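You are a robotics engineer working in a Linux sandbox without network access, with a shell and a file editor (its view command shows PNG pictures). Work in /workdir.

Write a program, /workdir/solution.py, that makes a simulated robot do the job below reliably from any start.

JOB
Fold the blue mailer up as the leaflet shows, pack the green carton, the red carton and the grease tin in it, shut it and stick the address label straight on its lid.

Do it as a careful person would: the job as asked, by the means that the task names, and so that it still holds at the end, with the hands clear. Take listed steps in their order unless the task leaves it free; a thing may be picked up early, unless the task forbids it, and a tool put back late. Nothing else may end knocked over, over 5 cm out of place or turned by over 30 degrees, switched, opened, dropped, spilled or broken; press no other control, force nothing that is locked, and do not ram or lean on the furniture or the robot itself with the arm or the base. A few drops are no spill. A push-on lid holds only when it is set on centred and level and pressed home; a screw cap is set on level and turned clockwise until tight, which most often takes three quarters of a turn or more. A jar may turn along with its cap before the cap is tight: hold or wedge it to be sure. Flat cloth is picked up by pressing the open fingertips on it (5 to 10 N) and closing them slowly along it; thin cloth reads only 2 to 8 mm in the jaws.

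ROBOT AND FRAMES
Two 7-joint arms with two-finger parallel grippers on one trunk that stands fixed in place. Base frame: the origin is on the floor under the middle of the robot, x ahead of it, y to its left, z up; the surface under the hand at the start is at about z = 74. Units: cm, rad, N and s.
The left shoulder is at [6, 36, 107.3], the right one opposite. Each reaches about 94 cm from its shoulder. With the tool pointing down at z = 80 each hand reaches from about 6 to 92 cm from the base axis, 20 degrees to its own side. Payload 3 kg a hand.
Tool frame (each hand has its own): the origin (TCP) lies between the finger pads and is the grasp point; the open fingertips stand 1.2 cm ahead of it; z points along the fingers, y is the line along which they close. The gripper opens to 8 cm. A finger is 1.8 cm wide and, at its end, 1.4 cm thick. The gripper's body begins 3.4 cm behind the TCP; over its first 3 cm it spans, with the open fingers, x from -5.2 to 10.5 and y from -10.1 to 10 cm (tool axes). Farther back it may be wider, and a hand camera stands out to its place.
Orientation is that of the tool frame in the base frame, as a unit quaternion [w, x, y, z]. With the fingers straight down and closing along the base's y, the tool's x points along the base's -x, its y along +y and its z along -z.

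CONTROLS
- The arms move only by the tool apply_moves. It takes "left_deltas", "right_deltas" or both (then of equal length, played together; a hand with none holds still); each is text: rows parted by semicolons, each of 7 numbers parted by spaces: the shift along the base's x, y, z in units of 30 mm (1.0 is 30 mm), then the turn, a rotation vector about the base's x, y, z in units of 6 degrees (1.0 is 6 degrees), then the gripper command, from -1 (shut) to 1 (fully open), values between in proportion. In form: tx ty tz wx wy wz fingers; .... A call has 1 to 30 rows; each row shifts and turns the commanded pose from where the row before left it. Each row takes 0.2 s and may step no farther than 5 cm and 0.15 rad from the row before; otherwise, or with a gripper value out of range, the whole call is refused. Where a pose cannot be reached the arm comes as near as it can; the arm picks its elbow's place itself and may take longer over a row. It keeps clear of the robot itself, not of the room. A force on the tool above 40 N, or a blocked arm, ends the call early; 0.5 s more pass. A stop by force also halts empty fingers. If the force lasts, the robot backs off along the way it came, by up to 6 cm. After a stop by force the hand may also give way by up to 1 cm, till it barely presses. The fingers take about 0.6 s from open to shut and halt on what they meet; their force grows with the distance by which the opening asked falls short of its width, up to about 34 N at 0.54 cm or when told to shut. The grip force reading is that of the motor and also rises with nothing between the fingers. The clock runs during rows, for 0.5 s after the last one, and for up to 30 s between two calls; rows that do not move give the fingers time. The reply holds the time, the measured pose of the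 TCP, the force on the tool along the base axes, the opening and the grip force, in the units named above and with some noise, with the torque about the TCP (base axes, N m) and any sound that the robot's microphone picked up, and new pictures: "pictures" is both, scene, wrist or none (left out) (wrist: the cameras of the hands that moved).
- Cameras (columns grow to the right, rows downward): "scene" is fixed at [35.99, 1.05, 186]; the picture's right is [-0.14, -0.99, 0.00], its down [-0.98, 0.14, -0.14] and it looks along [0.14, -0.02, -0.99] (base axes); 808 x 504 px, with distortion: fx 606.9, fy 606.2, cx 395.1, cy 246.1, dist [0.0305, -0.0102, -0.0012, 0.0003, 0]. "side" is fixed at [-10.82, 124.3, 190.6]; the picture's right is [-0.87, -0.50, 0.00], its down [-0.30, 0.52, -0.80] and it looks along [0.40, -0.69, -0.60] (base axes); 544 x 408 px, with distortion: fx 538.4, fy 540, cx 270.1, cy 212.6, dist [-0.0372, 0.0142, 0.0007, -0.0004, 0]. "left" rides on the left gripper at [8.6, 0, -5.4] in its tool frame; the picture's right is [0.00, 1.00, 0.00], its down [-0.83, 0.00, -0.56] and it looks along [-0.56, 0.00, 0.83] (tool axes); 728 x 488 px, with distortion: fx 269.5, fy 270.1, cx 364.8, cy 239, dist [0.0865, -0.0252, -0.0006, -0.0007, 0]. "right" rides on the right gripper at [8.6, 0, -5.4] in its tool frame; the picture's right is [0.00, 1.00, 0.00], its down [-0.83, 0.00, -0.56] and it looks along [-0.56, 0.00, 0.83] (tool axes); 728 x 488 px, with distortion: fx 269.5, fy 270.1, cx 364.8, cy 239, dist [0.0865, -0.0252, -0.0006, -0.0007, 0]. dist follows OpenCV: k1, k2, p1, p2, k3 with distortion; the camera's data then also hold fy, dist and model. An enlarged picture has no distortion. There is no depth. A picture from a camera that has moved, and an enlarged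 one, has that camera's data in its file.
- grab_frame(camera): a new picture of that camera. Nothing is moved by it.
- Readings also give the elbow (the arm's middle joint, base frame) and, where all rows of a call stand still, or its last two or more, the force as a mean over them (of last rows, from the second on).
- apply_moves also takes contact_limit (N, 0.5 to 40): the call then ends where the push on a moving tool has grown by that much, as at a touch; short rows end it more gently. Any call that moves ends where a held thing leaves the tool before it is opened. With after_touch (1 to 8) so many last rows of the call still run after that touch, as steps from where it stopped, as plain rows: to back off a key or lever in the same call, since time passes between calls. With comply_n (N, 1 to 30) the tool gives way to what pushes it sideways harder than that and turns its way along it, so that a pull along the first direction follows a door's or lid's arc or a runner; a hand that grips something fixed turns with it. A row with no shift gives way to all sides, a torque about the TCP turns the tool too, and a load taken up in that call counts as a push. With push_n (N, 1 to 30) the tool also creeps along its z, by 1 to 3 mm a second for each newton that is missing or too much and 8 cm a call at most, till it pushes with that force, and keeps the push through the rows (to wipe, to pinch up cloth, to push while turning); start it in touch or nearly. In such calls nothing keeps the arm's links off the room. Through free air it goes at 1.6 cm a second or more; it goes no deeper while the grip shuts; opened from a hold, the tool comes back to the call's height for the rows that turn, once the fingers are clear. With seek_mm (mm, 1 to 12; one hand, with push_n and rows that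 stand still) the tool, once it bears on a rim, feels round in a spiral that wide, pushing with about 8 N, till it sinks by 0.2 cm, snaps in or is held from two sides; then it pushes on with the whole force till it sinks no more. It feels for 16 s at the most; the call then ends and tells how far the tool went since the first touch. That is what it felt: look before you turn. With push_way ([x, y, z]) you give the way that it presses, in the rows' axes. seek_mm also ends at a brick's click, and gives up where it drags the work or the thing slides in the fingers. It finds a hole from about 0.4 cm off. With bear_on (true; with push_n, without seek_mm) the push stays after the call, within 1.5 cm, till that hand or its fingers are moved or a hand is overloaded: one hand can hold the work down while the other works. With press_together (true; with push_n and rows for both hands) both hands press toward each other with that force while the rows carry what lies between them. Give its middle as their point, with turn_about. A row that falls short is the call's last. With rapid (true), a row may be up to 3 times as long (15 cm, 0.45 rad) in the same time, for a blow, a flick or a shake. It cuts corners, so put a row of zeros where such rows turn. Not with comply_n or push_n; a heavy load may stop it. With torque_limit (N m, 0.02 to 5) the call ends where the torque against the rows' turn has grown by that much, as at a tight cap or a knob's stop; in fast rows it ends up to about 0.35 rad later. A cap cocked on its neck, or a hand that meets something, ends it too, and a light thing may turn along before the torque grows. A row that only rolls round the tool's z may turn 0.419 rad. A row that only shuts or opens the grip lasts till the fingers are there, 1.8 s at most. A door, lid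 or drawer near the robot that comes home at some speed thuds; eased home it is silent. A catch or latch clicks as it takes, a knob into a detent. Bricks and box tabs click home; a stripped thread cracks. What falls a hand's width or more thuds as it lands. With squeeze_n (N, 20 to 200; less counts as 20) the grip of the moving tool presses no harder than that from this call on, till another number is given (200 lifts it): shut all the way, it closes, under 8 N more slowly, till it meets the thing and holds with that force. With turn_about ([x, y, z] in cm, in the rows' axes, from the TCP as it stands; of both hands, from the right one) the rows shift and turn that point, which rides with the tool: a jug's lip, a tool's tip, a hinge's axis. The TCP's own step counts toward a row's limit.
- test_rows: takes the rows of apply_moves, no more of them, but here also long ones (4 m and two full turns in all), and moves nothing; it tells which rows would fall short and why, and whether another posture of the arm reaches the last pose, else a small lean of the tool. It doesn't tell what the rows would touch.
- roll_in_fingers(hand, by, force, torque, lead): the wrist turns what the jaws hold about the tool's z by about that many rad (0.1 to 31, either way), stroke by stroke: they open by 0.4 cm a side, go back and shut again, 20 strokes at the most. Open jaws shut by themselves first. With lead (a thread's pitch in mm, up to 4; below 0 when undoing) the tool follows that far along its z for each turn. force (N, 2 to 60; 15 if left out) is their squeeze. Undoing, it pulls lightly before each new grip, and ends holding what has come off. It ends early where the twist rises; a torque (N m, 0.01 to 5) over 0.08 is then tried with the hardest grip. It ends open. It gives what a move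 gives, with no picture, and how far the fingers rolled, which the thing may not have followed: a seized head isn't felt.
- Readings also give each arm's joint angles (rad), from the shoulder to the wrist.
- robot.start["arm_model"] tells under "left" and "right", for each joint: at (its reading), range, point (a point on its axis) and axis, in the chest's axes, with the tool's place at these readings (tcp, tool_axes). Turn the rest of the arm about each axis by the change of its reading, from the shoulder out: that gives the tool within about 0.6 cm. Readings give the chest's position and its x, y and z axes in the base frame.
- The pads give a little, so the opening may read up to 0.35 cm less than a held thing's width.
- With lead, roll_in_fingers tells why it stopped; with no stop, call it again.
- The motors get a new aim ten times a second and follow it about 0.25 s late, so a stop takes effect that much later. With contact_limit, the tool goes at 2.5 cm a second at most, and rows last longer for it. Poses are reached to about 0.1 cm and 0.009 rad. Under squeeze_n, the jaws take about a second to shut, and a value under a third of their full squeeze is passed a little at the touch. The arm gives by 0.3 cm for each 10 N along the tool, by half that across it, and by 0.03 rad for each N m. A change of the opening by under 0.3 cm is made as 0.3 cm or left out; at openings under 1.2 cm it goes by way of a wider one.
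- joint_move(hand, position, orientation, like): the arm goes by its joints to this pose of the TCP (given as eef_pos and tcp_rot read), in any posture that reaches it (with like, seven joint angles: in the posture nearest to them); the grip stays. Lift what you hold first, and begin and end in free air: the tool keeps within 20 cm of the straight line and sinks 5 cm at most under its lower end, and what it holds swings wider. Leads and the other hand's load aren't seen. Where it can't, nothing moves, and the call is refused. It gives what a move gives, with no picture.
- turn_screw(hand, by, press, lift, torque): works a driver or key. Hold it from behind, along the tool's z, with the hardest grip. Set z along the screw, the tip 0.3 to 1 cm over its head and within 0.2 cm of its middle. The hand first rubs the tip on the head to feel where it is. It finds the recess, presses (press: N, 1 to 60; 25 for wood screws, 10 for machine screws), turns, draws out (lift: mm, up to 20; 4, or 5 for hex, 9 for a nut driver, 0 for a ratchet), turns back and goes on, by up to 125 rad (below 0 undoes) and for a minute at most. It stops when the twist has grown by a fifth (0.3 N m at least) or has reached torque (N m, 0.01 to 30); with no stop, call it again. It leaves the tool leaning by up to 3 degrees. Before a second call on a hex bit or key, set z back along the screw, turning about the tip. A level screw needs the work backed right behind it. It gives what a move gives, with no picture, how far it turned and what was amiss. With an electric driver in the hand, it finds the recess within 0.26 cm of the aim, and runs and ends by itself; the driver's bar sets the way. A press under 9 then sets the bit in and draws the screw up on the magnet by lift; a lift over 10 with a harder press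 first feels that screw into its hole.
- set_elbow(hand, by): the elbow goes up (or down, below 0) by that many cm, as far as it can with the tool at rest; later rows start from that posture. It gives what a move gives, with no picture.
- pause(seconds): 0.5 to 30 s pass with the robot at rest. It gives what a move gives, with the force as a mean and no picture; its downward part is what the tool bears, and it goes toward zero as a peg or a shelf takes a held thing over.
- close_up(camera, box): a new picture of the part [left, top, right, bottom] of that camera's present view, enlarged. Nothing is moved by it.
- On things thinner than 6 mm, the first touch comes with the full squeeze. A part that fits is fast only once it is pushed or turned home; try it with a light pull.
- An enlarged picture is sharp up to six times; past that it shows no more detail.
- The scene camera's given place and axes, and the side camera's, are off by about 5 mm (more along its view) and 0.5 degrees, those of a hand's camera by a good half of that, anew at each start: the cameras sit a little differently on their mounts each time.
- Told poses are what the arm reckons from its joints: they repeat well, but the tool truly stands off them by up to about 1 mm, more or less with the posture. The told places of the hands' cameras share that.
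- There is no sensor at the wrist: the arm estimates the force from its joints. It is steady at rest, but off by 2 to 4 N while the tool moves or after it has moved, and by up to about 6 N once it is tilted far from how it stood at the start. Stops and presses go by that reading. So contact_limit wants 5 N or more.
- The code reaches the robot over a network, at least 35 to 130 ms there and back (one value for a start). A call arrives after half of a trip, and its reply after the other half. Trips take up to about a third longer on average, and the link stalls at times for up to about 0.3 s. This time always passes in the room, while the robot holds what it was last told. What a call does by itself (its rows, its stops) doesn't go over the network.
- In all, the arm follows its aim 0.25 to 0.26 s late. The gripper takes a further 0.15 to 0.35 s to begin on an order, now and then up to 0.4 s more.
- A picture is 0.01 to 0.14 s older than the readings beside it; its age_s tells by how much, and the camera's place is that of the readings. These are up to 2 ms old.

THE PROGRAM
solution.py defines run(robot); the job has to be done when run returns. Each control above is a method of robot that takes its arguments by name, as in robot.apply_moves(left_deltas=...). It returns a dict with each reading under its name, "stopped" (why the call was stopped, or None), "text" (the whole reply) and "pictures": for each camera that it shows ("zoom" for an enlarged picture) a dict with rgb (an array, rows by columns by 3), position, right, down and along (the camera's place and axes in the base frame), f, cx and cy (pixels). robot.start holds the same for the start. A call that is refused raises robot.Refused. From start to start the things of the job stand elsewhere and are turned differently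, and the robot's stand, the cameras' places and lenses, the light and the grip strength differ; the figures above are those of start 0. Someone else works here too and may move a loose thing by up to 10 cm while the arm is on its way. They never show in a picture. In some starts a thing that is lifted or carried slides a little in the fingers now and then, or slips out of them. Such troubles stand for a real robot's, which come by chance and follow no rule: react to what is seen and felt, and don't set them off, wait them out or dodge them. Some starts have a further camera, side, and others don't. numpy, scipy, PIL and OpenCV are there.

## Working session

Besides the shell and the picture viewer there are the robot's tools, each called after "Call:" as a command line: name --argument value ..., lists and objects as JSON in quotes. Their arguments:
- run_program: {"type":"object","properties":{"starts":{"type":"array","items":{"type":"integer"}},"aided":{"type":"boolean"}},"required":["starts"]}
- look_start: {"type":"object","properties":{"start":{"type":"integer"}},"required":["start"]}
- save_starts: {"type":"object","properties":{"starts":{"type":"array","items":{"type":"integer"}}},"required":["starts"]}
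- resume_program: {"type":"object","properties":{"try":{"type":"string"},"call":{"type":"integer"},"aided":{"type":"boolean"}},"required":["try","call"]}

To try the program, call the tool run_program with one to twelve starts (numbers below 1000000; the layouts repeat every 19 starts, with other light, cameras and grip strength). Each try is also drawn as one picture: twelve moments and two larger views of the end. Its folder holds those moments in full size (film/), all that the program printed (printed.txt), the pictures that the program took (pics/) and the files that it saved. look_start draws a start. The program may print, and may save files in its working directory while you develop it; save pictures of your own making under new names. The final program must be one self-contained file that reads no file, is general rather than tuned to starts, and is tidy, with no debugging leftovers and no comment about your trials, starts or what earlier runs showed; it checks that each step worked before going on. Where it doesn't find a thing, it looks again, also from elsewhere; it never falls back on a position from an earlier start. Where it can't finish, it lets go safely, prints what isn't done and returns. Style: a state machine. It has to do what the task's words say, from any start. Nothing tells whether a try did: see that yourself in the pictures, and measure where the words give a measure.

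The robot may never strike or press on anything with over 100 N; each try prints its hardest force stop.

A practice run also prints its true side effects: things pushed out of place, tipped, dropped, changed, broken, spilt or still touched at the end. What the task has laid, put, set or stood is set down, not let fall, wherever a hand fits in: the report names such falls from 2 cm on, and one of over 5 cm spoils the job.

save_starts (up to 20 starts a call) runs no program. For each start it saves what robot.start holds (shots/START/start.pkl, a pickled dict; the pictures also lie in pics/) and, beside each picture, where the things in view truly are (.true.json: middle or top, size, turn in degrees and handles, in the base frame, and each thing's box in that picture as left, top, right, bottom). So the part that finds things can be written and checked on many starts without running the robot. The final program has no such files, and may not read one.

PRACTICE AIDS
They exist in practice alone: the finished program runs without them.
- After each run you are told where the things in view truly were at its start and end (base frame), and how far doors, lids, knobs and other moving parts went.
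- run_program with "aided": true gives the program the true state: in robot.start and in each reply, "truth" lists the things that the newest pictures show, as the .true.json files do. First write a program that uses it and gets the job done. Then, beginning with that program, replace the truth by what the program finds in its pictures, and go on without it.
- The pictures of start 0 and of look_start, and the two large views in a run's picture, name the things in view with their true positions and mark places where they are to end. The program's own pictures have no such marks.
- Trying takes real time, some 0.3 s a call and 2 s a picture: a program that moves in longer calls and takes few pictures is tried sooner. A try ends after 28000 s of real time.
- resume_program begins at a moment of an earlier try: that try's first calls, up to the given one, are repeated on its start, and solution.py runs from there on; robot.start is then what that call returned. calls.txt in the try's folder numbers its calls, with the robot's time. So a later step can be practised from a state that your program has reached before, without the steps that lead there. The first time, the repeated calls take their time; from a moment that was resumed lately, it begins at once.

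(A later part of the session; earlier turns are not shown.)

```bash
cd /workdir; cat dev/f/00_head.py dev/f/10_arms.py dev/f/50_moves.py
```

```text
"""Folds a roll-end mailer, packs two cartons and a tin in it, shuts it and labels its lid.

Lengths are in cm and angles in degrees. The mailer's own frame has its origin on the table under
the middle of the floor panel, u along the floor's long side, v toward the lid and z up.
"""
import re
from collections import Counter, namedtuple
from contextlib import suppress
from functools import cached_property

import cv2
import numpy as np
from scipy.spatial.transform import Rotation

TABLE = 74.0
HANDS = ('left', 'right')


class Trouble(Exception):
    """A step did not go as planned."""


class Blocked(Trouble):
    """A hand has run into something."""


class OutOfReach(Trouble):
    """An arm cannot follow its path."""


# ---------------------------------------------------------------- geometry

def vec(*values):
    return np.array(values, float)


def sin(angle):
    return np.sin(np.radians(angle))


def cos(angle):
    return np.cos(np.radians(angle))


def wrap(angle, low=-180.0, span=360.0):
    return (angle - low) % span + low


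def rot(vector):
    """The rotation matrix of a rotation vector in degrees."""
    return cv2.Rodrigues(np.radians(vec(*vector)))[0]


def rotvec(R):
    return np.degrees(Rotation.from_matrix(R).as_rotvec())


def rot_x(angle):
    return rot((angle, 0, 0))


def rot_y(angle):
    return rot((0, angle, 0))


def rot_z(angle):
    return rot((0, 0, angle))


def rise(height):
    return vec(0, 0, height)


TIP = 1.28          # how far the fingertips stand ahead of the TCP
FINGER = 1.45       # a finger's thickness


class Pose(namedtuple('Pose', 'p R jaws rows', defaults=(1,))):
    """A waypoint: the TCP's place and axes, the opening, and the least number of rows to get there."""

    def shifted(self, du=0.0, dv=0.0, dz=0.0, **changes):
        return self._replace(p=self.p + vec(du, dv, dz), **changes)

    def turned(self, Q, about):
        return self._replace(p=vec(*about) + Q @ (self.p - about), R=Q @ self.R)

    def using(self, jaws, rows=1):
        return self._replace(jaws=jaws, rows=rows)


def tool(azimuth, lean=0.0, roll=0.0):
    """Fingers down, with the hand camera toward the azimuth (0 is +u, 90 is +v).

    The hand leans toward its camera by lean, and toward the azimuth plus 90 by roll.
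    """
    return rot_z(azimuth) @ rot_x(-roll) @ rot_y(lean) @ np.diag([1.0, -1.0, -1.0])


def leaning(azimuth, outward, forward):
    """Like tool, but leaning toward +u and toward -v."""
    return rot((forward, outward, 0)) @ tool(azimuth)


def tips_at(point, R, jaws, rows=1, corner=(0, 0, TIP)):
    """The pose that puts this corner of the fingers (tool axes) at the point."""
    return Pose(vec(*point) - R @ corner, R, jaws, rows)


class Frame:
    """The frame of a thing on the table.

    With side -1 it is mirrored in u and the hands swap parts, so one routine serves both ends of
    the mailer: the hand named work is on the side of +u, the hand named aid on the other.
    """

    def __init__(self, x, y, yaw, side=1):
        self.x, self.y, self.yaw, self.side = x, y, yaw, side
        self.origin = vec(x, y, TABLE)
        self.R = rot_z(yaw) @ np.diag([side, 1, 1])
        self.aid, self.work = HANDS[::side]

    def facing(self, side):
        return Frame(self.x, self.y, self.yaw, side)

    def to_base(self, points):
        return self.origin + np.asarray(points, float) @ self.R.T

    def from_base(self, points):
        return (np.asarray(points, float) - self.origin) @ self.R

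    def place(self, pose):
        return pose._replace(p=self.to_base(pose.p), R=self.R @ pose.R @ np.diag([1, self.side, 1]))

    def take(self, pose):
        """The reverse of place."""
        return pose._replace(p=self.from_base(pose.p), R=self.R.T @ pose.R @ np.diag([1, self.side, 1]))

    def offset_from(self, other, radius=10.0):
        """About how far a point at that radius has gone between the two frames."""
        turn = np.radians(abs(wrap(self.yaw - other.yaw)))
        return np.hypot(self.x - other.x, self.y - other.y) + radius * turn


# ---------------------------------------------------------------- the arms

DOWN = tool(180)
PARK = {'left': Pose(vec(58, 38, 108), tool(90, 22), None),
        'right': Pose(vec(58, -38, 108), tool(-90, 22), None)}
PARK_JOINTS = (-0.1, -0.05, -0.05, 2.12, 0.4, 1.17, -1.9)
WRIST_OUT = (-0.5, 0.25, 0.8, 2.35, -0.3, 0.4, -1.0)        # keeps the left forearm out of the lid's swing
MID_YAW = {'left': -75.0, 'right': 75.0}        # the middle of each wrist's range
FAST = dict(step=4.5, turn=8.0)


def split_turn(R, hand):
    """An orientation as a lean (two numbers) and a yaw inside the wrist's range."""
    axis = np.cross(rise(-1), R[:, 2])
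    size = np.linalg.norm(axis)
    lean = axis / max(size, 1e-9) * np.degrees(np.arctan2(size, -R[2, 2]))
    Q = rot(-lean) @ R @ DOWN.T
    return vec(lean[0], lean[1], wrap(np.degrees(np.arctan2(Q[1, 0], Q[0, 0])), MID_YAW[hand] - 180))


def join_turn(parts):
    return rot((parts[0], parts[1], 0)) @ rot_z(parts[2]) @ DOWN


Hold = namedtuple('Hold', 'name least')         # what a hand holds, and the opening below which it is gone


class Arms:
    """Plays paths of waypoints (base frame), keeps the newest readings and watches what the hands hold."""

    def __init__(self, robot):
        self.robot = robot
        self.now = dict(robot.start)
        self.aim = {hand: self.pose(hand) for hand in HANDS}
        self.held = {}
        self.clicks = 0

    def call(self, control, **args):
        try:
            reply = getattr(self.robot, control)(**args)
        except self.robot.Refused as refusal:
            raise Trouble(f'{control} was refused: {refusal}') from None
        self.now.update(reply)
        self.clicks += sum(line.count('click') for line in re.findall(r'heard:.*', reply['text']))
        for hand, hold in list(self.held.items()):
            if self.is_empty(hand, hold.least):
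                del self.held[hand]
                raise Trouble(f'the {hold.name} has slipped out of the {hand} hand')
        return reply

    def is_empty(self, hand, least):
        """Whether the jaws read less than that, and still do so once the hand has come to rest."""
        if self.opening(hand) < least:
            self.now.update(self.robot.pause(seconds=0.5))
        return self.opening(hand) < least

    def confirm_hold(self, hand, name, least, most):
        """Checks by the opening that the jaws have shut on the thing; it is watched till they open."""
        if self.is_empty(hand, least) or self.opening(hand) > most:
            raise Trouble(f'the {name} is not in the {hand} hand')
        self.held[hand] = Hold(name, least)

    def pose(self, hand):
        w, x, y, z = self.now[hand + '_tcp_rot']
        return Pose(vec(*self.now[hand + '_eef_pos']), Rotation.from_quat([x, y, z, w]).as_matrix(),
                    self.opening(hand))

    def tips(self, hand):
        pose = self.pose(hand)
        return pose.p + pose.R[:, 2] * TIP

    def opening(self, hand):
        return self.now[hand + '_opening']

    def force(self, hand):
        return vec(*self.now[hand + '_force'])

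    def wait(self, seconds):
        self.call('pause', seconds=seconds)

    def move(self, paths, step=3.0, turn=6.9):
        """Plays the hands' paths together, waypoint by waypoint; raises Trouble if they are held up."""
        hitches = 0
        while any(paths.values()):
            rows = self.interpolate(paths, step, turn)
            reply = self.play({hand: poses[:30] for hand, poses in rows.items()})
            stop, done = reply['stopped'] or '', 30
            short = re.search(r'\(row (\d+): [^;]*; short by ([\d.]+) cm', reply['text'])
            slid = re.search(r'row (\d+).*left the tool', stop)
            if stop or short or not all(self.on_aim(hand) for hand in rows):
                hitches += 1
                self.settle(rows)
                if slid:                                        # only a flap slid off a finger
                    done = int(slid.group(1))
                elif short and not stop and float(short.group(2)) < 3:      # skirt what is out of reach
                    done = int(short.group(1))
                elif stop:
                    raise Blocked(stop)
                elif short:
                    raise OutOfReach('a hand cannot reach its aim')
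                else:
                    done = min(30, max(map(len, rows.values())) - 1)
                if hitches > 8:
                    raise OutOfReach('a hand does not get to its aim')
            paths = {hand: poses[done:] for hand, poses in rows.items()}

    def touch_down(self, hand, pose, step=0.15, limit=7.0):
        """Goes straight toward the pose till the hand, or what it holds, bears on something; gives what is left."""
        rows = self.interpolate({hand: [pose]}, step, 3.0)
        if self.play({hand: rows[hand][:30]}, contact_limit=limit)['stopped']:
            self.settle([hand])
        return np.linalg.norm(self.aim[hand].p - pose.p)

    def wipe(self, hand, shift, force):
        """Draws the fingertips along by the shift while they press with that force."""
        self.play(self.interpolate({hand: [self.aim[hand].shifted(*shift)]}, 0.15, 3.0), push_n=force)
        self.settle([hand])

    def play(self, rows, **limits):
        return self.call('apply_moves', **limits, **{
            hand + '_deltas': ';'.join(self.row(hand, pose) for pose in poses) for hand, poses in rows.items()})

    def settle(self, hands):
        """After a stop the robot goes on from where the hands are."""
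        for hand in hands:
            self.aim[hand] = self.pose(hand)._replace(jaws=self.aim[hand].jaws)

    def on_aim(self, hand):
        miss = np.linalg.norm(self.pose(hand).p - self.aim[hand].p)
        return miss < 0.45 + 0.035 * np.linalg.norm(self.force(hand))

    def interpolate(self, paths, step, turn):
        rows = {hand: [self.aim[hand]] for hand in paths}
        for index in range(max(map(len, paths.values()))):
            legs, count = {}, 1
            for hand, path in paths.items():
                start, goal = rows[hand][-1], path[min(index, len(path) - 1)]
                first = split_turn(start.R, hand)
                change = split_turn(goal.R, hand) - first
                swing = 20 * max(np.linalg.norm(rotvec(join_turn(first + change * (t + 0.05))
                                                       @ join_turn(first + change * t).T))
                                 for t in (0, 0.5, 0.95))
                count = max(count, np.linalg.norm(goal.p - start.p) / step, swing / turn,
                            goal.rows if index < len(path) else 1)
                legs[hand] = start, goal, first, change
            count = int(np.ceil(count - 0.01))
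            for hand, (start, goal, first, change) in legs.items():
                jaws = start.jaws if goal.jaws is None else goal.jaws
                rows[hand] += [Pose(start.p + (goal.p - start.p) * t, join_turn(first + change * t), jaws)
                               for t in np.arange(1, count + 1) / count]
        return {hand: poses[1:] for hand, poses in rows.items()}

    def row(self, hand, pose):
        last = self.aim[hand]
        if pose.jaws > last.jaws + 0.1:
            self.held.pop(hand, None)
        shift, turn = np.round(pose.p - last.p, 2), np.round(rotvec(pose.R @ last.R.T), 2)
        self.aim[hand] = Pose(last.p + shift, rot(turn) @ last.R, pose.jaws)
        fingers = np.clip(pose.jaws / 4 - 1, -1, 1)
        return ' '.join(f'{number:.5f}' for number in (*shift / 3, *turn / 6, fingers))

    def park(self):
        """Takes the hands up beside the work, their cameras on it and their elbows high."""
        with suppress(OutOfReach):
            self.move({hand: [PARK[hand]] for hand in HANDS}, **FAST)
        for hand in HANDS:
            if np.abs(vec(*self.now[hand + '_joint angles']) - PARK_JOINTS)[[1, 3, 4, 6]].max() > 0.07:
                self.take_posture(hand, PARK[hand], PARK_JOINTS)

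    def take_posture(self, hand, pose, joints):
        """Goes to the pose in the posture nearest to those joint angles."""
        x, y, z, w = Rotation.from_matrix(pose.R).as_quat()
        self.call('joint_move', hand=hand, position=pose.p.tolist(), orientation=[w, x, y, z], like=list(joints))
        self.settle([hand])


# ---------------------------------------------------------------- ways of the hands, in the mailer's frame
# They are written for the end at +u; a mirrored frame makes them serve the other end.

def ease_down(pose, depth):
    """Comes down to a pose that just touches, and on by depth, slowly enough not to strike."""
    return [pose.shifted(dz=3), pose.shifted(dz=0.9), pose.shifted(dz=0.4, rows=3), pose.shifted(dz=0.4),
            pose.shifted(dz=-depth, rows=int(np.ceil((0.4 + depth) / 0.05)))]


def hold_down(u, v, azimuth, lean, roll=0.0, jaws=8.0, depth=0.45):
    """The hover, the way down and the way up of a hand that pins flat card to the table."""
    R, toward = tool(azimuth, lean, roll), vec(cos(azimuth), sin(azimuth), 0)
    touch = tips_at((u, v, 0.15 + FINGER * sin(roll)), R, jaws, corner=(0.85, 0, TIP))
    down = ease_down(touch, depth + 0.15)
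    down[-1] = down[-1].shifted(*(-0.25 * (depth + 0.15) * toward))      # the leaning hand gives sideways
    return touch.shifted(dz=12), down, [touch.shifted(dz=0.5, rows=3), touch.shifted(dz=12)]


def front_wall_path(angle):
    """Shut fingers get under the front wall, which stands at that angle, and fold it well past upright."""
    def under_edge(fold, reach, rows=3, back=0.0):
        edge = (6.5, -HALF_DEPTH - WALL * cos(fold) - back, WALL * sin(fold))
        return tips_at(edge, tool(-90, 17), 0, rows, corner=(-0.87, 0, TIP - reach))

    def on_face(fold, lean, lever, rows=3, gap=0.0):
        return touching('front', {'front': fold}, tool(-90, lean), 0, 6.5, lever, rows, gap, (1, -1))

    if angle < 55:
        fold = [under_edge(angle, -3, 1, 2), under_edge(angle, 1.9, 2, 1), under_edge(angle, 1.9, 2, 0.3)]
        fold += [under_edge(*leg) for leg in ((8, 1.7, 4), (20, 1.45), (30, 1.25), (45, 1.0), (60, 1.2))
                 if leg[0] > angle]
    else:
        fold = [on_face(60, 20, 5.5, 3, 1.0).shifted(dz=4), on_face(60, 20, 5.5, 3, 1.0)]
    fold += [on_face(a, lean, 5.5) for a, lean in ((75, 22), (90, 25), (110, 30), (125, 30), (135, 30))]
    fold += [on_face(a, 30, -3.9 / cos(a)) for a in (140, 146, 152)]
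    back = [on_face(a, lean, 5.2, 2) for a, lean in ((135, 30), (120, 30), (100, 25), (85, 22), (70, 20))]
    return fold, back + [tips_at((9, -9.5, 9.5), tool(-90, 10), 0)]


def wall_grip(front, u, lean, height=5.5):
    """The pose in which the aid hand pinches the front wall from above."""
    return Pose(on_panel('front', {'front': front}, u, -HALF_DEPTH - height, CARD / 2),
                rot_x(90 - front) @ tool(180, lean), 0)


def tipped(pose, angle):
    """The pose swung up with the floor about the back crease."""
    return pose.turned(rot_x(-angle), (0, HALF_DEPTH, CARD / 2))


def floor_raised(grip, angles):
    """Ways of the hand on the front wall that swing the floor up; the wall bends outward on the way."""
    return [tipped(grip.turned(rot_x(0.35 * angle), (0, -HALF_DEPTH, CARD / 2)), angle).using(0, 2)
            for angle in angles]


def behind_tuck(back, lever=4.0, rows=2, gap=0.0):
    """Shut fingers behind the tuck flap, which hold the back wall and the lid at that angle."""
    folds = {'back': back, 'lid': np.interp(back, (40, 80), (0, 12)), 'tuck': 3}
    return touching('tuck', folds, tool(0, 18), 0, 4, lever, rows, gap, (1, -1))


def on_back_ear(ear, back, rows=2, gap=0.0):
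    """One open finger behind the back ear. The push also raises a back wall that leans."""
    azimuth, outward, forward, along, lever, raised = (
        np.interp(ear, (0, 20, 35, 50, 65, 90, 120, 140), column) for column in (
            (-5, -30, -52, -75, -92, -103, -108, -108), (28, 26, 21, 15, 10, 6, 2, 0),
            (3, 10, 12, 12, 12, 14, 16, 18), (8.8, 8.8, 9.2, 9.6, 9.8, 10, 10, 10),
            (4, 4, 4, 4, 3.9, 3.8, 3.8, 3.8), (2, 9, 10, 10, 8, 3, -1, -4)))
    folds = {'back': back + raised * (back < 85), 'right back ear': ear}
    return touching('right back ear', folds, leaning(azimuth, outward, forward), 8, along, lever, rows, gap)


def on_front_ear(ear, rows=2, gap=0.0):
    return touching('right front ear', {'front': 89, 'right front ear': ear}, tool(-90), 8, -9.0, 3.3, rows, gap)


def under_side(u, rows=2):
    return tips_at((u, -1, 4.35), tool(-90, 0, 28), 0, rows, corner=(0, FINGER, TIP))


def on_inner_wall(outer, roll_in, roll, lever, jaws=0.0, rows=2):
    folds = {'right outer': outer, 'right top': roll_in / 2, 'right inner': roll_in / 2}
    return touching('right inner', folds, tool(-90, 0, roll), jaws, 0, lever, rows)


def astride_side(u, z, roll, jaws, width=None, rows=3):
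    """The jaws astride the side wall, with the outer finger's pad at (u, z)."""
    width = jaws if width is None else width
    setback = 2.2 if roll < 0 else 0.0
    return tips_at((u, 0, z + setback), tool(-90, 0, roll), jaws, rows, corner=(0, -width / 2, TIP - setback))


def side_rolled(outer, roll_in):
    """A finger behind the inner wall raises the side and rolls it over as far as leaves the back ear free."""
    up = [on_inner_wall(angle, roll_in, np.interp(angle, (32, 42, 65, 90), (28, 25, 25, 15)), 4.7)
          for angle in np.linspace(outer, 90, 6)]
    over = [on_inner_wall(90, angle, 15, 4.7, 7) for angle in np.linspace(min(roll_in + 6, 58), 58, 4)]
    return up + [over[0].using(7, 6)] + over[1:]


def side_embraced(outer):
    """The jaws come down over a side that is rolled in but leans outward, and bring it upright along its arc."""
    def at_ridge(angle, gap=0.0):
        u, _, z = on_panel('right outer', {'right outer': angle}, 16.85, 0)
        return astride_side(u + gap, z - 0.9, np.interp(angle, (45, 85), (32, 15)), 5.6 + gap)

    start = at_ridge(outer, 1.5)
    return [start.shifted(dz=9, rows=1), start] + [at_ridge(angle) for angle in np.linspace(outer, 85, 5)]


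def behind_far_wing(back, rows=3, gap=0.0):
    """The aid hand's shut fingers behind the lid's wing, where they push the back wall upright."""
    point = on_panel('left wing', {'back': back}, -13, 18.8) + vec(0, FINGER + gap, 0)
    return tips_at(point, tool(180, 15), 0, rows)


def on_wing(wing, rows=2, gap=0.0):
    azimuth, outward, forward = (
        np.interp(wing, (0, 30, 60, 90, 120, 160), column) for column in (
            (-55, -70, -90, -95, -97, -97), (12, 9, 5, 0, 0, 0), (0, 3, 6, 10, 15, 22)))
    return touching('right wing', {'back': 89.5, 'right wing': wing}, leaning(azimuth, outward, forward),
                    8, 18.8, 4.4, rows, gap)


def tuck_pinch(tuck, jaws=0.0, rows=2, off=0.0):
    point = on_panel('tuck', {'back': 89.5, 'tuck': tuck}, 5, 28.6 + off, CARD / 2)
    return Pose(point, rot_x(tuck) @ tool(0), jaws, rows)


def on_tuck_edge(tuck, rows=2, above=0.0):
    """The front finger on the tuck flap's edge, the other behind the lid."""
    folds = {'back': 89.5, 'lid': np.interp(tuck, (25, 45, 90), (0, 2, 5)), 'tuck': tuck}
    bite = np.interp(tuck, (25, 30), (1.15, 1.7))               # the flap lags, and must not slip off the finger
    return tips_at(on_panel('tuck', folds, 0, 29.88) + rise(above), tool(0), 6.3, rows, corner=(0, 3.15 + bite, TIP))


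def astride_ridge(lid, tuck, tilt, slack=0.0, reach=1.0, rows=3):
    """The jaws astride the tuck crease: one fingertip on the tuck flap, the other on the lid."""
    ridge = on_panel('lid', {'back': 89.5, 'lid': lid}, 0, RIDGE, CARD / 2)
    slope = lid - 0.5 - tilt
    flap = 180 - slope - tuck
    depth = reach * min(4.3 * cos(slope), 5.2 * cos(flap))
    front = -(depth * sin(max(flap, 0)) + CARD / 2) / cos(flap)
    rear = (depth * sin(slope) + CARD / 2) / cos(slope) + slack
    tips = ridge + rot_x(tilt) @ vec(0, (front + rear) / 2, -depth)
    return tips_at(tips, rot_x(tilt) @ tool(0), rear - front, rows)


def on_lid(lid, jaws, rows=3):
    """The rear fingertip on the lid, 4.3 cm behind the tuck crease."""
    point = on_panel('lid', {'back': 89.5, 'lid': lid}, 0, RIDGE - 4.3)
    return tips_at(point, tool(0), jaws, rows, corner=(0, -jaws / 2, TIP))


def label_pinch(u, v, z, pitch, lean, jaws, rows=3):
    """The fingers pitched toward +v, with the lower one's tip at (u, v, z), and leant in the plane of their pads."""
    pose = tips_at((u, v, z), rot_x(90 - pitch) @ tool(0), jaws, rows, corner=(0, jaws / 2, TIP))
    return pose._replace(R=pose.R @ rot_y(-lean))


def label_laid(held, pitch):
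    """The way of a hand that sets the label's far end on the lid and swings down round it; and its way off."""
    length, slope = LABEL_OUT + held.out + 4 - TIP, pitch + held.droop
    lowest = np.degrees(np.arcsin((FINGER * cos(pitch) + 0.25) / length))
    lay = []
    for share in (0, 0.35, 0.7, 1):
        angle = slope + share * (lowest - slope)
        chord = length * (1 - np.radians(slope - angle) ** 2 / 10) - 0.15 * share
        v, z = 4.1 - chord * cos(angle), RIM + chord * sin(angle)
        lay.append(label_pinch(LABEL_U - held.aside, v, z, pitch, held.lean, 0, 4))
    loose = label_pinch(LABEL_U - held.aside, v, z, pitch, held.lean, 1.5)
    return lay, [loose.using(1.5, 7)] + [loose.shifted(0, -back, back / 20) for back in (0.5, 1.2, 2.2, 4)]


def way_out(pose, frame):
    """From a pose in the base frame: there, back along the fingers till above the walls, then aside and up."""
    here = frame.take(pose)
    clear = here.shifted(*(-np.clip(10.5 - here.p[2], 3, 8) * here.R[:, 2]), rows=3)
    aside = clear.shifted(np.clip(24 - clear.p[0], 0, 14), 3 * np.sign(clear.p[1] - 4), 10)
    return [frame.place(waypoint) for waypoint in (here, clear, aside)]


def frame_held(pose, grip, frame):
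    """Where a thing that had that frame has gone with the hand, from the grip to the pose (base frame)."""
    turn = rotvec(pose.R @ grip.R.T)[2]
    return Frame(*(pose.p + rot_z(turn) @ (frame.origin - grip.p))[:2], frame.yaw + turn)
```

```bash
cd /workdir; sed -n 1,345p dev/f/60_job.py
```

```text
# ---------------------------------------------------------------- the job

SWING = (((7, 118, 4), (12, 118, 9), (18, 118, 15), (26, 118, 23)),      # lid, tuck flap, the hand's tilt
         ((35, 117, 28), (43, 116, 24), (50, 115, 19), (58, 114, 14)),
         ((63, 113, 10), (68, 111, 6), (72, 109, 3)))
SHUT = {'lid': 91.0, 'tuck': 88.5}
LABEL_IN_JAWS = (0.012, 0.3)                    # the least and the most opening

# Where a state that was cut short is taken up again.
RESUME = {'back_wall': 'square_up', 'take_up': 'make_room', 'smooth_label': 'take_label', 'inspect': 'take_label'}
PATIENCE = 15           # how often a state may be entered with no part of the job getting done

# For each of the goods: its place on the floor, how far off its middle and how deep it is gripped.
Slot = namedtuple('Slot', 'u v off_centre depth')
SLOTS = {'green carton': Slot(2.9, 0.65, 0.95, 0.85),
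         'red carton': Slot(-2.9, 0.65, 0.95, 0.85),
         'grease tin': Slot(0.0, -0.3, 0.0, 1.2)}

Stuck = namedtuple('Stuck', 'x y z turn')


def locked(end):
    """The folds of a finished end of the mailer."""
    return {end + ' outer': 89.6, end + ' top': 92.5, end + ' inner': 87.0,
            end + ' front ear': 89.5, end + ' back ear': 89.5, 'front': 89.5, 'back': 89.5}


class Job:
    """The state machine. A state checks whether its step is done, does it if not, and names the next state."""

    def __init__(self, robot):
        self.arms = Arms(robot)
        self.eyes = Eyes(self.arms)
        self.mailer = self.bench = self.good = self.interrupted = None
        self.folds, self.hoped = dict(FLAT), {}
        self.places = {}                # where each of the goods was last seen or laid
        self.side = -1                  # the end whose wall is next
        self.squeezes = 0               # how often that wall has been pressed home
        self.lean = 0.0                 # of the hand that holds one of the goods or the label
        self.visits = Counter()
        self.to_do = ['fold the mailer', *(f'pack the {name}' for name in SLOTS), 'shut the lid', 'stick the label']

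    def run(self):
        state = 'survey'
        while state != 'done' and self.visits[state] < PATIENCE:
            self.visits[state] += 1
            try:
                state = getattr(self, state)()
            except Trouble as trouble:
                print(f'{state}: {trouble}')
                self.visits[state] += 2 * isinstance(trouble, Blocked)
                if state != 'recover':
                    self.interrupted = RESUME.get(state, state)
                state = 'recover'

    # -------- moving and looking

    def go(self, frame, work=None, aid=None, **options):
        paths = {}
        for hand, path in ((frame.work, work), (frame.aid, aid)):
            if path is not None:
                paths[hand] = [frame.place(pose) for pose in ([path] if isinstance(path, Pose) else path)]
        self.arms.move(paths, **options)

    def expect(self, *loose, **hoped):
        """Notes which folds the step may change, and the angles that it works toward."""
        self.hoped = dict(hoped, **{name: self.folds[name] for name in loose})

    def look(self, *free):
        """Measures the mailer's place and the named folds anew, with the hands where they are."""
        self.mailer, self.folds = self.eyes.find_mailer(self.mailer, [self.folds], free, parked=False)

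    def stand_back(self, in_doubt=False):
        """Parks the hands and sees what the step has done."""
        self.arms.park()
        guesses = [dict(self.folds, **self.hoped)] + [self.folds] * in_doubt
        self.mailer, self.folds = self.eyes.find_mailer(self.mailer, guesses, tuple(self.hoped), parked=True)
        self.folds['floor'] *= self.folds['floor'] > 6

    def approach(self, side, work=None, aid=None):
        """Brings the hands to their hovers, makes sure that the mailer is still there, and gives its frame."""
        before = self.mailer
        self.go(before.facing(side), work, aid, **FAST)
        self.look()
        if self.mailer.offset_from(before) > 1.0:
            raise Trouble('the mailer has been moved')
        return self.mailer.facing(side)

    def is_at_mailer(self, point):
        return (np.abs(self.mailer.from_base(point)[:2]) < (9, HALF_DEPTH)).all()

    def tick_off(self, part):
        if part in self.to_do:
            self.to_do.remove(part)
            self.visits.clear()

    # -------- holding the mailer by its front wall

    def hold_card(self, hand, name='mailer'):
        self.arms.confirm_hold(hand, name, 0.12, 0.8)

    def take_front_wall(self, side, u, lean):
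        grip, floor = wall_grip(self.folds['front'], u, lean), self.folds['floor']
        frame = self.approach(side, aid=self.round_the_lid(grip) + [tipped(grip.shifted(0, -1, 9, jaws=4), floor)])
        self.go(frame, aid=[tipped(pose, floor) for pose in (
            grip.shifted(0, -0.4, 3, jaws=4), grip.shifted(0, -0.4, jaws=4, rows=3), grip.using(4), grip.using(0, 5))])
        self.hold_card(frame.aid)
        return frame, grip

    def leave_front_wall(self, frame, grip):
        self.go(frame, aid=grip.using(3.5))
        clear, detour = grip.shifted(*(-3 * grip.R[:, 2]), jaws=3.5, rows=3), self.round_the_lid(grip)
        R = grip.R if detour else tool(180)                     # upright, the wrist keeps farther from the shoulder
        self.go(frame, aid=[clear.shifted(0, -0.5), grip.shifted(-2, -2, 9, jaws=3.5, R=R)] + detour)

    def round_the_lid(self, grip):
        return [grip.shifted(-10, -5, 15, jaws=4)] if self.folds['back'] > 60 else []

    def anchor(self, side):
        """Takes the front wall of the finished box, coming in front of the wings; also gives the way back."""
        grip = wall_grip(89.5, -5, 0, 4.8)
        way = [grip.shifted(*shift, jaws=3.4) for shift in ((-12, -7, 15), (0, -5, 7), (0, -0.5, 4.4))]
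        frame = self.approach(side, aid=way[:2])
        self.go(frame, aid=[way[2], grip.shifted(dv=-0.5, jaws=3.4, rows=4), grip.using(3.4, 2), grip.using(0, 5)])
        self.hold_card(frame.aid)
        return frame, grip, [grip.using(3.4, 4)] + [grip.shifted(*shift, jaws=3.4) for shift in (
            (0, -0.8, 0), (0, -0.8, 4.4), (0, -7, 6), (-12, -7, 15))]

    def carry(self, frame, grip, goal, lift):
        """Takes the mailer by its front wall to the goal, its back edge trailing on the table."""
        self.go(frame, aid=grip.shifted(dz=lift, rows=4))
        self.folds['floor'] = 0.0
        try:
            self.go(goal, aid=grip.shifted(dz=lift), step=2, turn=3.4)
        finally:
            self.mailer = frame_held(self.arms.pose(frame.aid), frame.place(grip), frame)
        if self.arms.touch_down(goal.aid, goal.place(grip)) > 0.15:          # the wall has slid in the jaws
            loose = goal.take(self.arms.aim[goal.aid]).using(1.6, 4)
            self.go(goal, aid=[loose, grip.using(1.6, 3), grip.using(0, 5)])
            self.hold_card(goal.aid)
        else:
            self.go(goal, aid=grip)

    # -------- states: the front and back walls

    def survey(self):
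        self.mailer, self.bench = self.eyes.survey()
        self.places = dict.fromkeys(SLOTS, self.bench.board.frame.to_base(rise(BOARD_TOP + GOOD_HEIGHT)))
        return 'front_wall'

    def near_side(self):
        return 1 if self.mailer.yaw < -90 else -1

    def overhang_lacking(self):
        corner = self.mailer.facing(self.near_side()).to_base((6.5, -HALF_DEPTH - WALL, 0))
        return corner[0] - self.bench.edge + 3.2

    def overhang(self):
        """Pushes the blank by its side flaps till the front wall stands out over the table's edge."""
        need = self.overhang_lacking()
        if need < 0.8:
            return 'front_wall'
        self.expect()
        touches = [tips_at((16.6, 7.95, 0.17), tool(0, -18), 0), tips_at((-16.6, 7.95, 0), tool(180), 0)]
        frame = self.approach(1, *[touch.shifted(dz=10) for touch in touches])
        du, dv = self.bench.push_for(frame, need)
        self.go(frame, *[ease_down(touch, 0.15) for touch in touches])
        ways = []
        for hand, touch in zip((frame.work, frame.aid), touches):
            level = frame.from_base(self.arms.pose(hand).p)[2] + 0.07
            start = touch.shifted(0, 0, level - touch.p[2], rows=2)
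            end = start.shifted(du, dv - 0.7)
            ways.append([start, start.shifted(dv=-0.7), end.using(0, int(need / 0.35) + 3),
                         end.shifted(0, 0.6, 0.3), end.shifted(0, 0.6, 10)])
        self.go(frame, *ways)
        self.mailer = Frame(*frame.to_base((du, dv, 0))[:2], frame.yaw)
        self.stand_back()
        return 'overhang'

    def front_wall(self):
        """One hand pins the floor while the other gets under the front wall and folds it over."""
        if self.folds['front'] > 78:
            return 'square_up'
        if self.folds['front'] < 25 and self.overhang_lacking() >= 0.8:
            return 'overhang'
        self.expect(front=87.0, **{end + ' front ear': -12.0 for end in END.values()})
        hover, down, up = hold_down(-2.5, 1.9, 90, 22)
        fold, back = front_wall_path(self.folds['front'])
        frame = self.approach(self.near_side(), tips_at((6.5, -15.5, 9), tool(-90, 12), 0), hover)
        self.go(frame, aid=down)
        self.go(frame, fold)
        self.arms.wait(15)
        self.go(frame, back)
        self.go(frame, [tips_at((15, -3.5, 10), tool(-80), 0), tips_at((21, 1, 17), tool(-45), 0)], up)
        self.stand_back()
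        return 'front_wall'

    def square_up(self):
        """Sets the blank square, where the back wall can be worked on."""
        if self.folds['back'] > 62 and not self.folds['floor']:
            return 'side_wall'
        goal = self.bench.place_for('back wall', self.near_side())
        if self.mailer.offset_from(goal) < 2.0 + self.folds['floor'] / 10:
            return 'back_wall'
        self.expect('floor', 'back')
        frame, grip = self.take_front_wall(goal.side, -3, 0)
        self.carry(frame, grip, goal, 3.5)
        self.leave_front_wall(goal, grip)
        self.stand_back(in_doubt=True)
        return 'square_up'

    def back_wall(self):
        """Starts the back crease by swinging the floor up, then folds the wall over by the lid."""
        self.expect('lid', floor=0.0, back=78.0)
        frame, grip = self.take_front_wall(1, -6.5, 20)
        if self.folds['back'] < 38:
            self.start_back_crease(frame, grip)
        back = self.folds['back']
        self.go(frame, aid=floor_raised(grip, [angle for angle in (45, 35, 25, 15, 5) if angle < self.folds['floor']]
                                        + [0]))
        self.folds['floor'] = 0.0
        self.go(frame, [tips_at((9, 26, 24), tool(0, 18), 0), behind_tuck(back - 9, 5, gap=1),
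                        behind_tuck(back - 3, 5, 3)])
        self.leave_front_wall(frame, grip)
        hover, down, up = hold_down(-20.5, 0, 180, 10, depth=0.6)
        self.go(frame, aid=hover)
        self.arms.take_posture(frame.aid, frame.place(hover), WRIST_OUT)
        self.go(frame, aid=down)
        self.go(frame, [behind_tuck(angle, np.interp(angle, (42, 90), (5, 3.6)))
                        for angle in (50, 60, 70, 85, 95, 105, 115, 125, 132, 137) if angle > back])
        self.arms.wait(15)
        self.go(frame, [behind_tuck(angle) for angle in (125, 110, 95, 80, 70, 62)]
                + [tips_at((7, 17, 28), tool(0, 18), 0)])
        self.go(frame, tips_at((24, 10, 28), tool(0), 0), up)
        self.stand_back()
        return 'square_up'

    def start_back_crease(self, frame, grip):
        other = frame.facing(-1)
        hover, down, up = hold_down(-7.5, 9.3, 90, 22, 8, jaws=0)
        self.go(other, aid=hover, **FAST)
        self.go(other, aid=down)
        self.go(frame, aid=floor_raised(grip, [angle for angle in (5, 12, 20, 30, 40, 50, 60, 70, 77, 83)
                                               if angle > self.folds['floor']]))
        self.folds.update(floor=44.0, back=45.0)
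        self.arms.wait(10)
        self.go(frame, aid=floor_raised(grip, (72, 60, 50, 44)))
        self.go(other, aid=up + [tips_at((-20, 18, 25), tool(180), 0)])

    # -------- states: the side walls

    def side_wall(self):
        """Folds the ears of one end in, and rolls its side wall over them till the tabs click home."""
        end, first = END[self.side], self.side < 0
        outer, roll_in = self.folds[end + ' outer'], self.folds[end + ' top'] + self.folds[end + ' inner']
        if outer > 76 and (self.arms.clicks >= 2 or self.squeezes >= 2 and roll_in > 150):
            self.folds.update(locked(end))
            self.side, self.squeezes, self.arms.clicks = -self.side, 0, 0
            return 'side_wall' if first else 'centre'
        self.expect('lid', **locked(end))
        goal = self.bench.place_for(end + ' wall', self.side)
        frame, grip = self.take_front_wall(self.side, -5.5, 15 if first else 21)
        self.carry(frame, grip, goal, 1.5)
        self.look(*['back'] * first)
        frame = self.mailer.facing(self.side)
        grip = frame.take(goal.place(grip))
        onward = [on_inner_wall(90, angle, 15, 4.7, 7) for angle in (69, 80)] + [astride_side(11.6, 5.6, 15, 7)]
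        if outer < 30:
            self.fold_ears(frame)
            self.get_under_side(frame, grip)
            self.go(frame, side_rolled(32, 14))
        elif roll_in < 80 and outer < 76:                       # it has sprung back half way
            start = on_inner_wall(outer - 25, roll_in, 25, 4.8)
            self.go(frame, [start.shifted(2, 0, 10), start] + side_rolled(outer - 10, roll_in))
        else:
            onward = side_embraced(outer)
        self.leave_front_wall(frame, grip)
        if first:
            self.prop_back_wall(frame)
        self.go(frame, onward)
        self.lock_side(frame)
        if first:
            self.go(frame, aid=tips_at((-20, 8, 21), tool(180), 0))
        self.stand_back()
        return 'side_wall'

    def fold_ears(self, frame):
        back_ear, front_ear = (f'{END[frame.side]} {name}' for name in ('back ear', 'front ear'))
        back = self.folds['back']
        if self.folds[back_ear] < 68:
            start, last = on_back_ear(0, back, 3, gap=1.2), on_back_ear(72, back)
            self.go(frame, [start.shifted(7, 0, 12, rows=1), start.shifted(4, 0, 2, rows=1), start])
            self.go(frame, [on_back_ear(ear, back) for ear in (0, 20, 35, 50, 65, 90, 110, 125, 140, 146)])
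            self.folds[back_ear] = 81.0
            self.arms.wait(5)
            self.go(frame, [on_back_ear(110, back), on_back_ear(90, back), last, last.shifted(1, -4, 8, R=tool(-90))])
        if self.folds[front_ear] < 65:
            start, last = on_front_ear(-12, 3, gap=0.8), on_front_ear(65)
            self.go(frame, [start.shifted(dz=7, rows=1), start]
                    + [on_front_ear(ear) for ear in (-12, 0, 20, 40, 60, 80, 100, 120, 140)])
            self.folds[front_ear] = 78.0
            self.arms.wait(5)
            self.go(frame, [on_front_ear(110), on_front_ear(85), last, last.shifted(1, 0, 12)])
        self.look(*['back'] * (frame.side < 0), back_ear, front_ear)
        if min(self.folds[back_ear], self.folds[front_ear]) < 55:
            raise Trouble('an ear is not folded in')

    def get_under_side(self, frame, grip):
        """Lifts the mailer till a finger gets under the side flap, and sets it down again."""
        def lifted(share, rows=2):
            up = max(share, 0)
            tilt = rot_x(12 * up * first) @ rot_y(-4 * up)
            return grip.turned(tilt, grip.p).shifted(dz=(7 if first else 4.6) * share, rows=rows)

        first = frame.side < 0
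        self.go(frame, under_side(28).shifted(dz=12), [lifted(0.3, 3), lifted(1, 5)])
        self.go(frame, [under_side(26), under_side(23.5, 5)])
        self.go(frame, [under_side(u, 3) for u in (23.3, 22.9, 22.4, 22.0)],
                [lifted(share) for share in (0.6, 0.3, 0.1, -0.02)])

    def prop_back_wall(self, frame):
        start = behind_far_wing(self.folds['back'] - 8, 2, gap=2)
        self.go(frame, aid=[start.shifted(-7, -12, 6), start.shifted(-7, 0, 2), start]
                + [behind_far_wing(back) for back in (70, 80, 88, 90)])

    def lock_side(self, frame):
        """Sinks the jaws astride the wall, shuts them on it and rocks them till both tabs are home."""
        self.go(frame, [astride_side(11, 5.5, 15, 6.2), astride_side(10.5, 5.4, 15, 5.4),
                        astride_side(10.4, 4.5, 12, 5.4), astride_side(10.3, 3.1, 0, 5.4, rows=4)])
        self.go(frame, [astride_side(10.1, 3.2, 0, jaws) for jaws in (4.6, 3.8, 3.0, 2.2)])
        self.go(frame, astride_side(10, 3.2, 0, 0, 1.6))
        for roll in (3, 5, 7, 9):
            self.go(frame, astride_side(10, 3.2, roll, 0, 1.0))
            if self.arms.opening(frame.work) < 1.0:
                break
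        self.go(frame, [astride_side(10, 3.2, -roll, 0, (0.92 + 2.2 * sin(roll)) / cos(roll))
                        for roll in (0, 5, 10, 15)])
        self.squeezes += 1
        self.go(frame, astride_side(10, 3.2, -15, 3.2, 1.5))
        self.go(frame, [tips_at((9.5, 0, 4.5), tool(-90), 4.5, 3), tips_at((10, -1, 9.3), tool(-90), 4.5),
                        tips_at((17, -3, 11), tool(-90), 4.5), tips_at((23, -6, 20), tool(-70), 4.5)])

    # -------- states: packing

    def centre(self):
```

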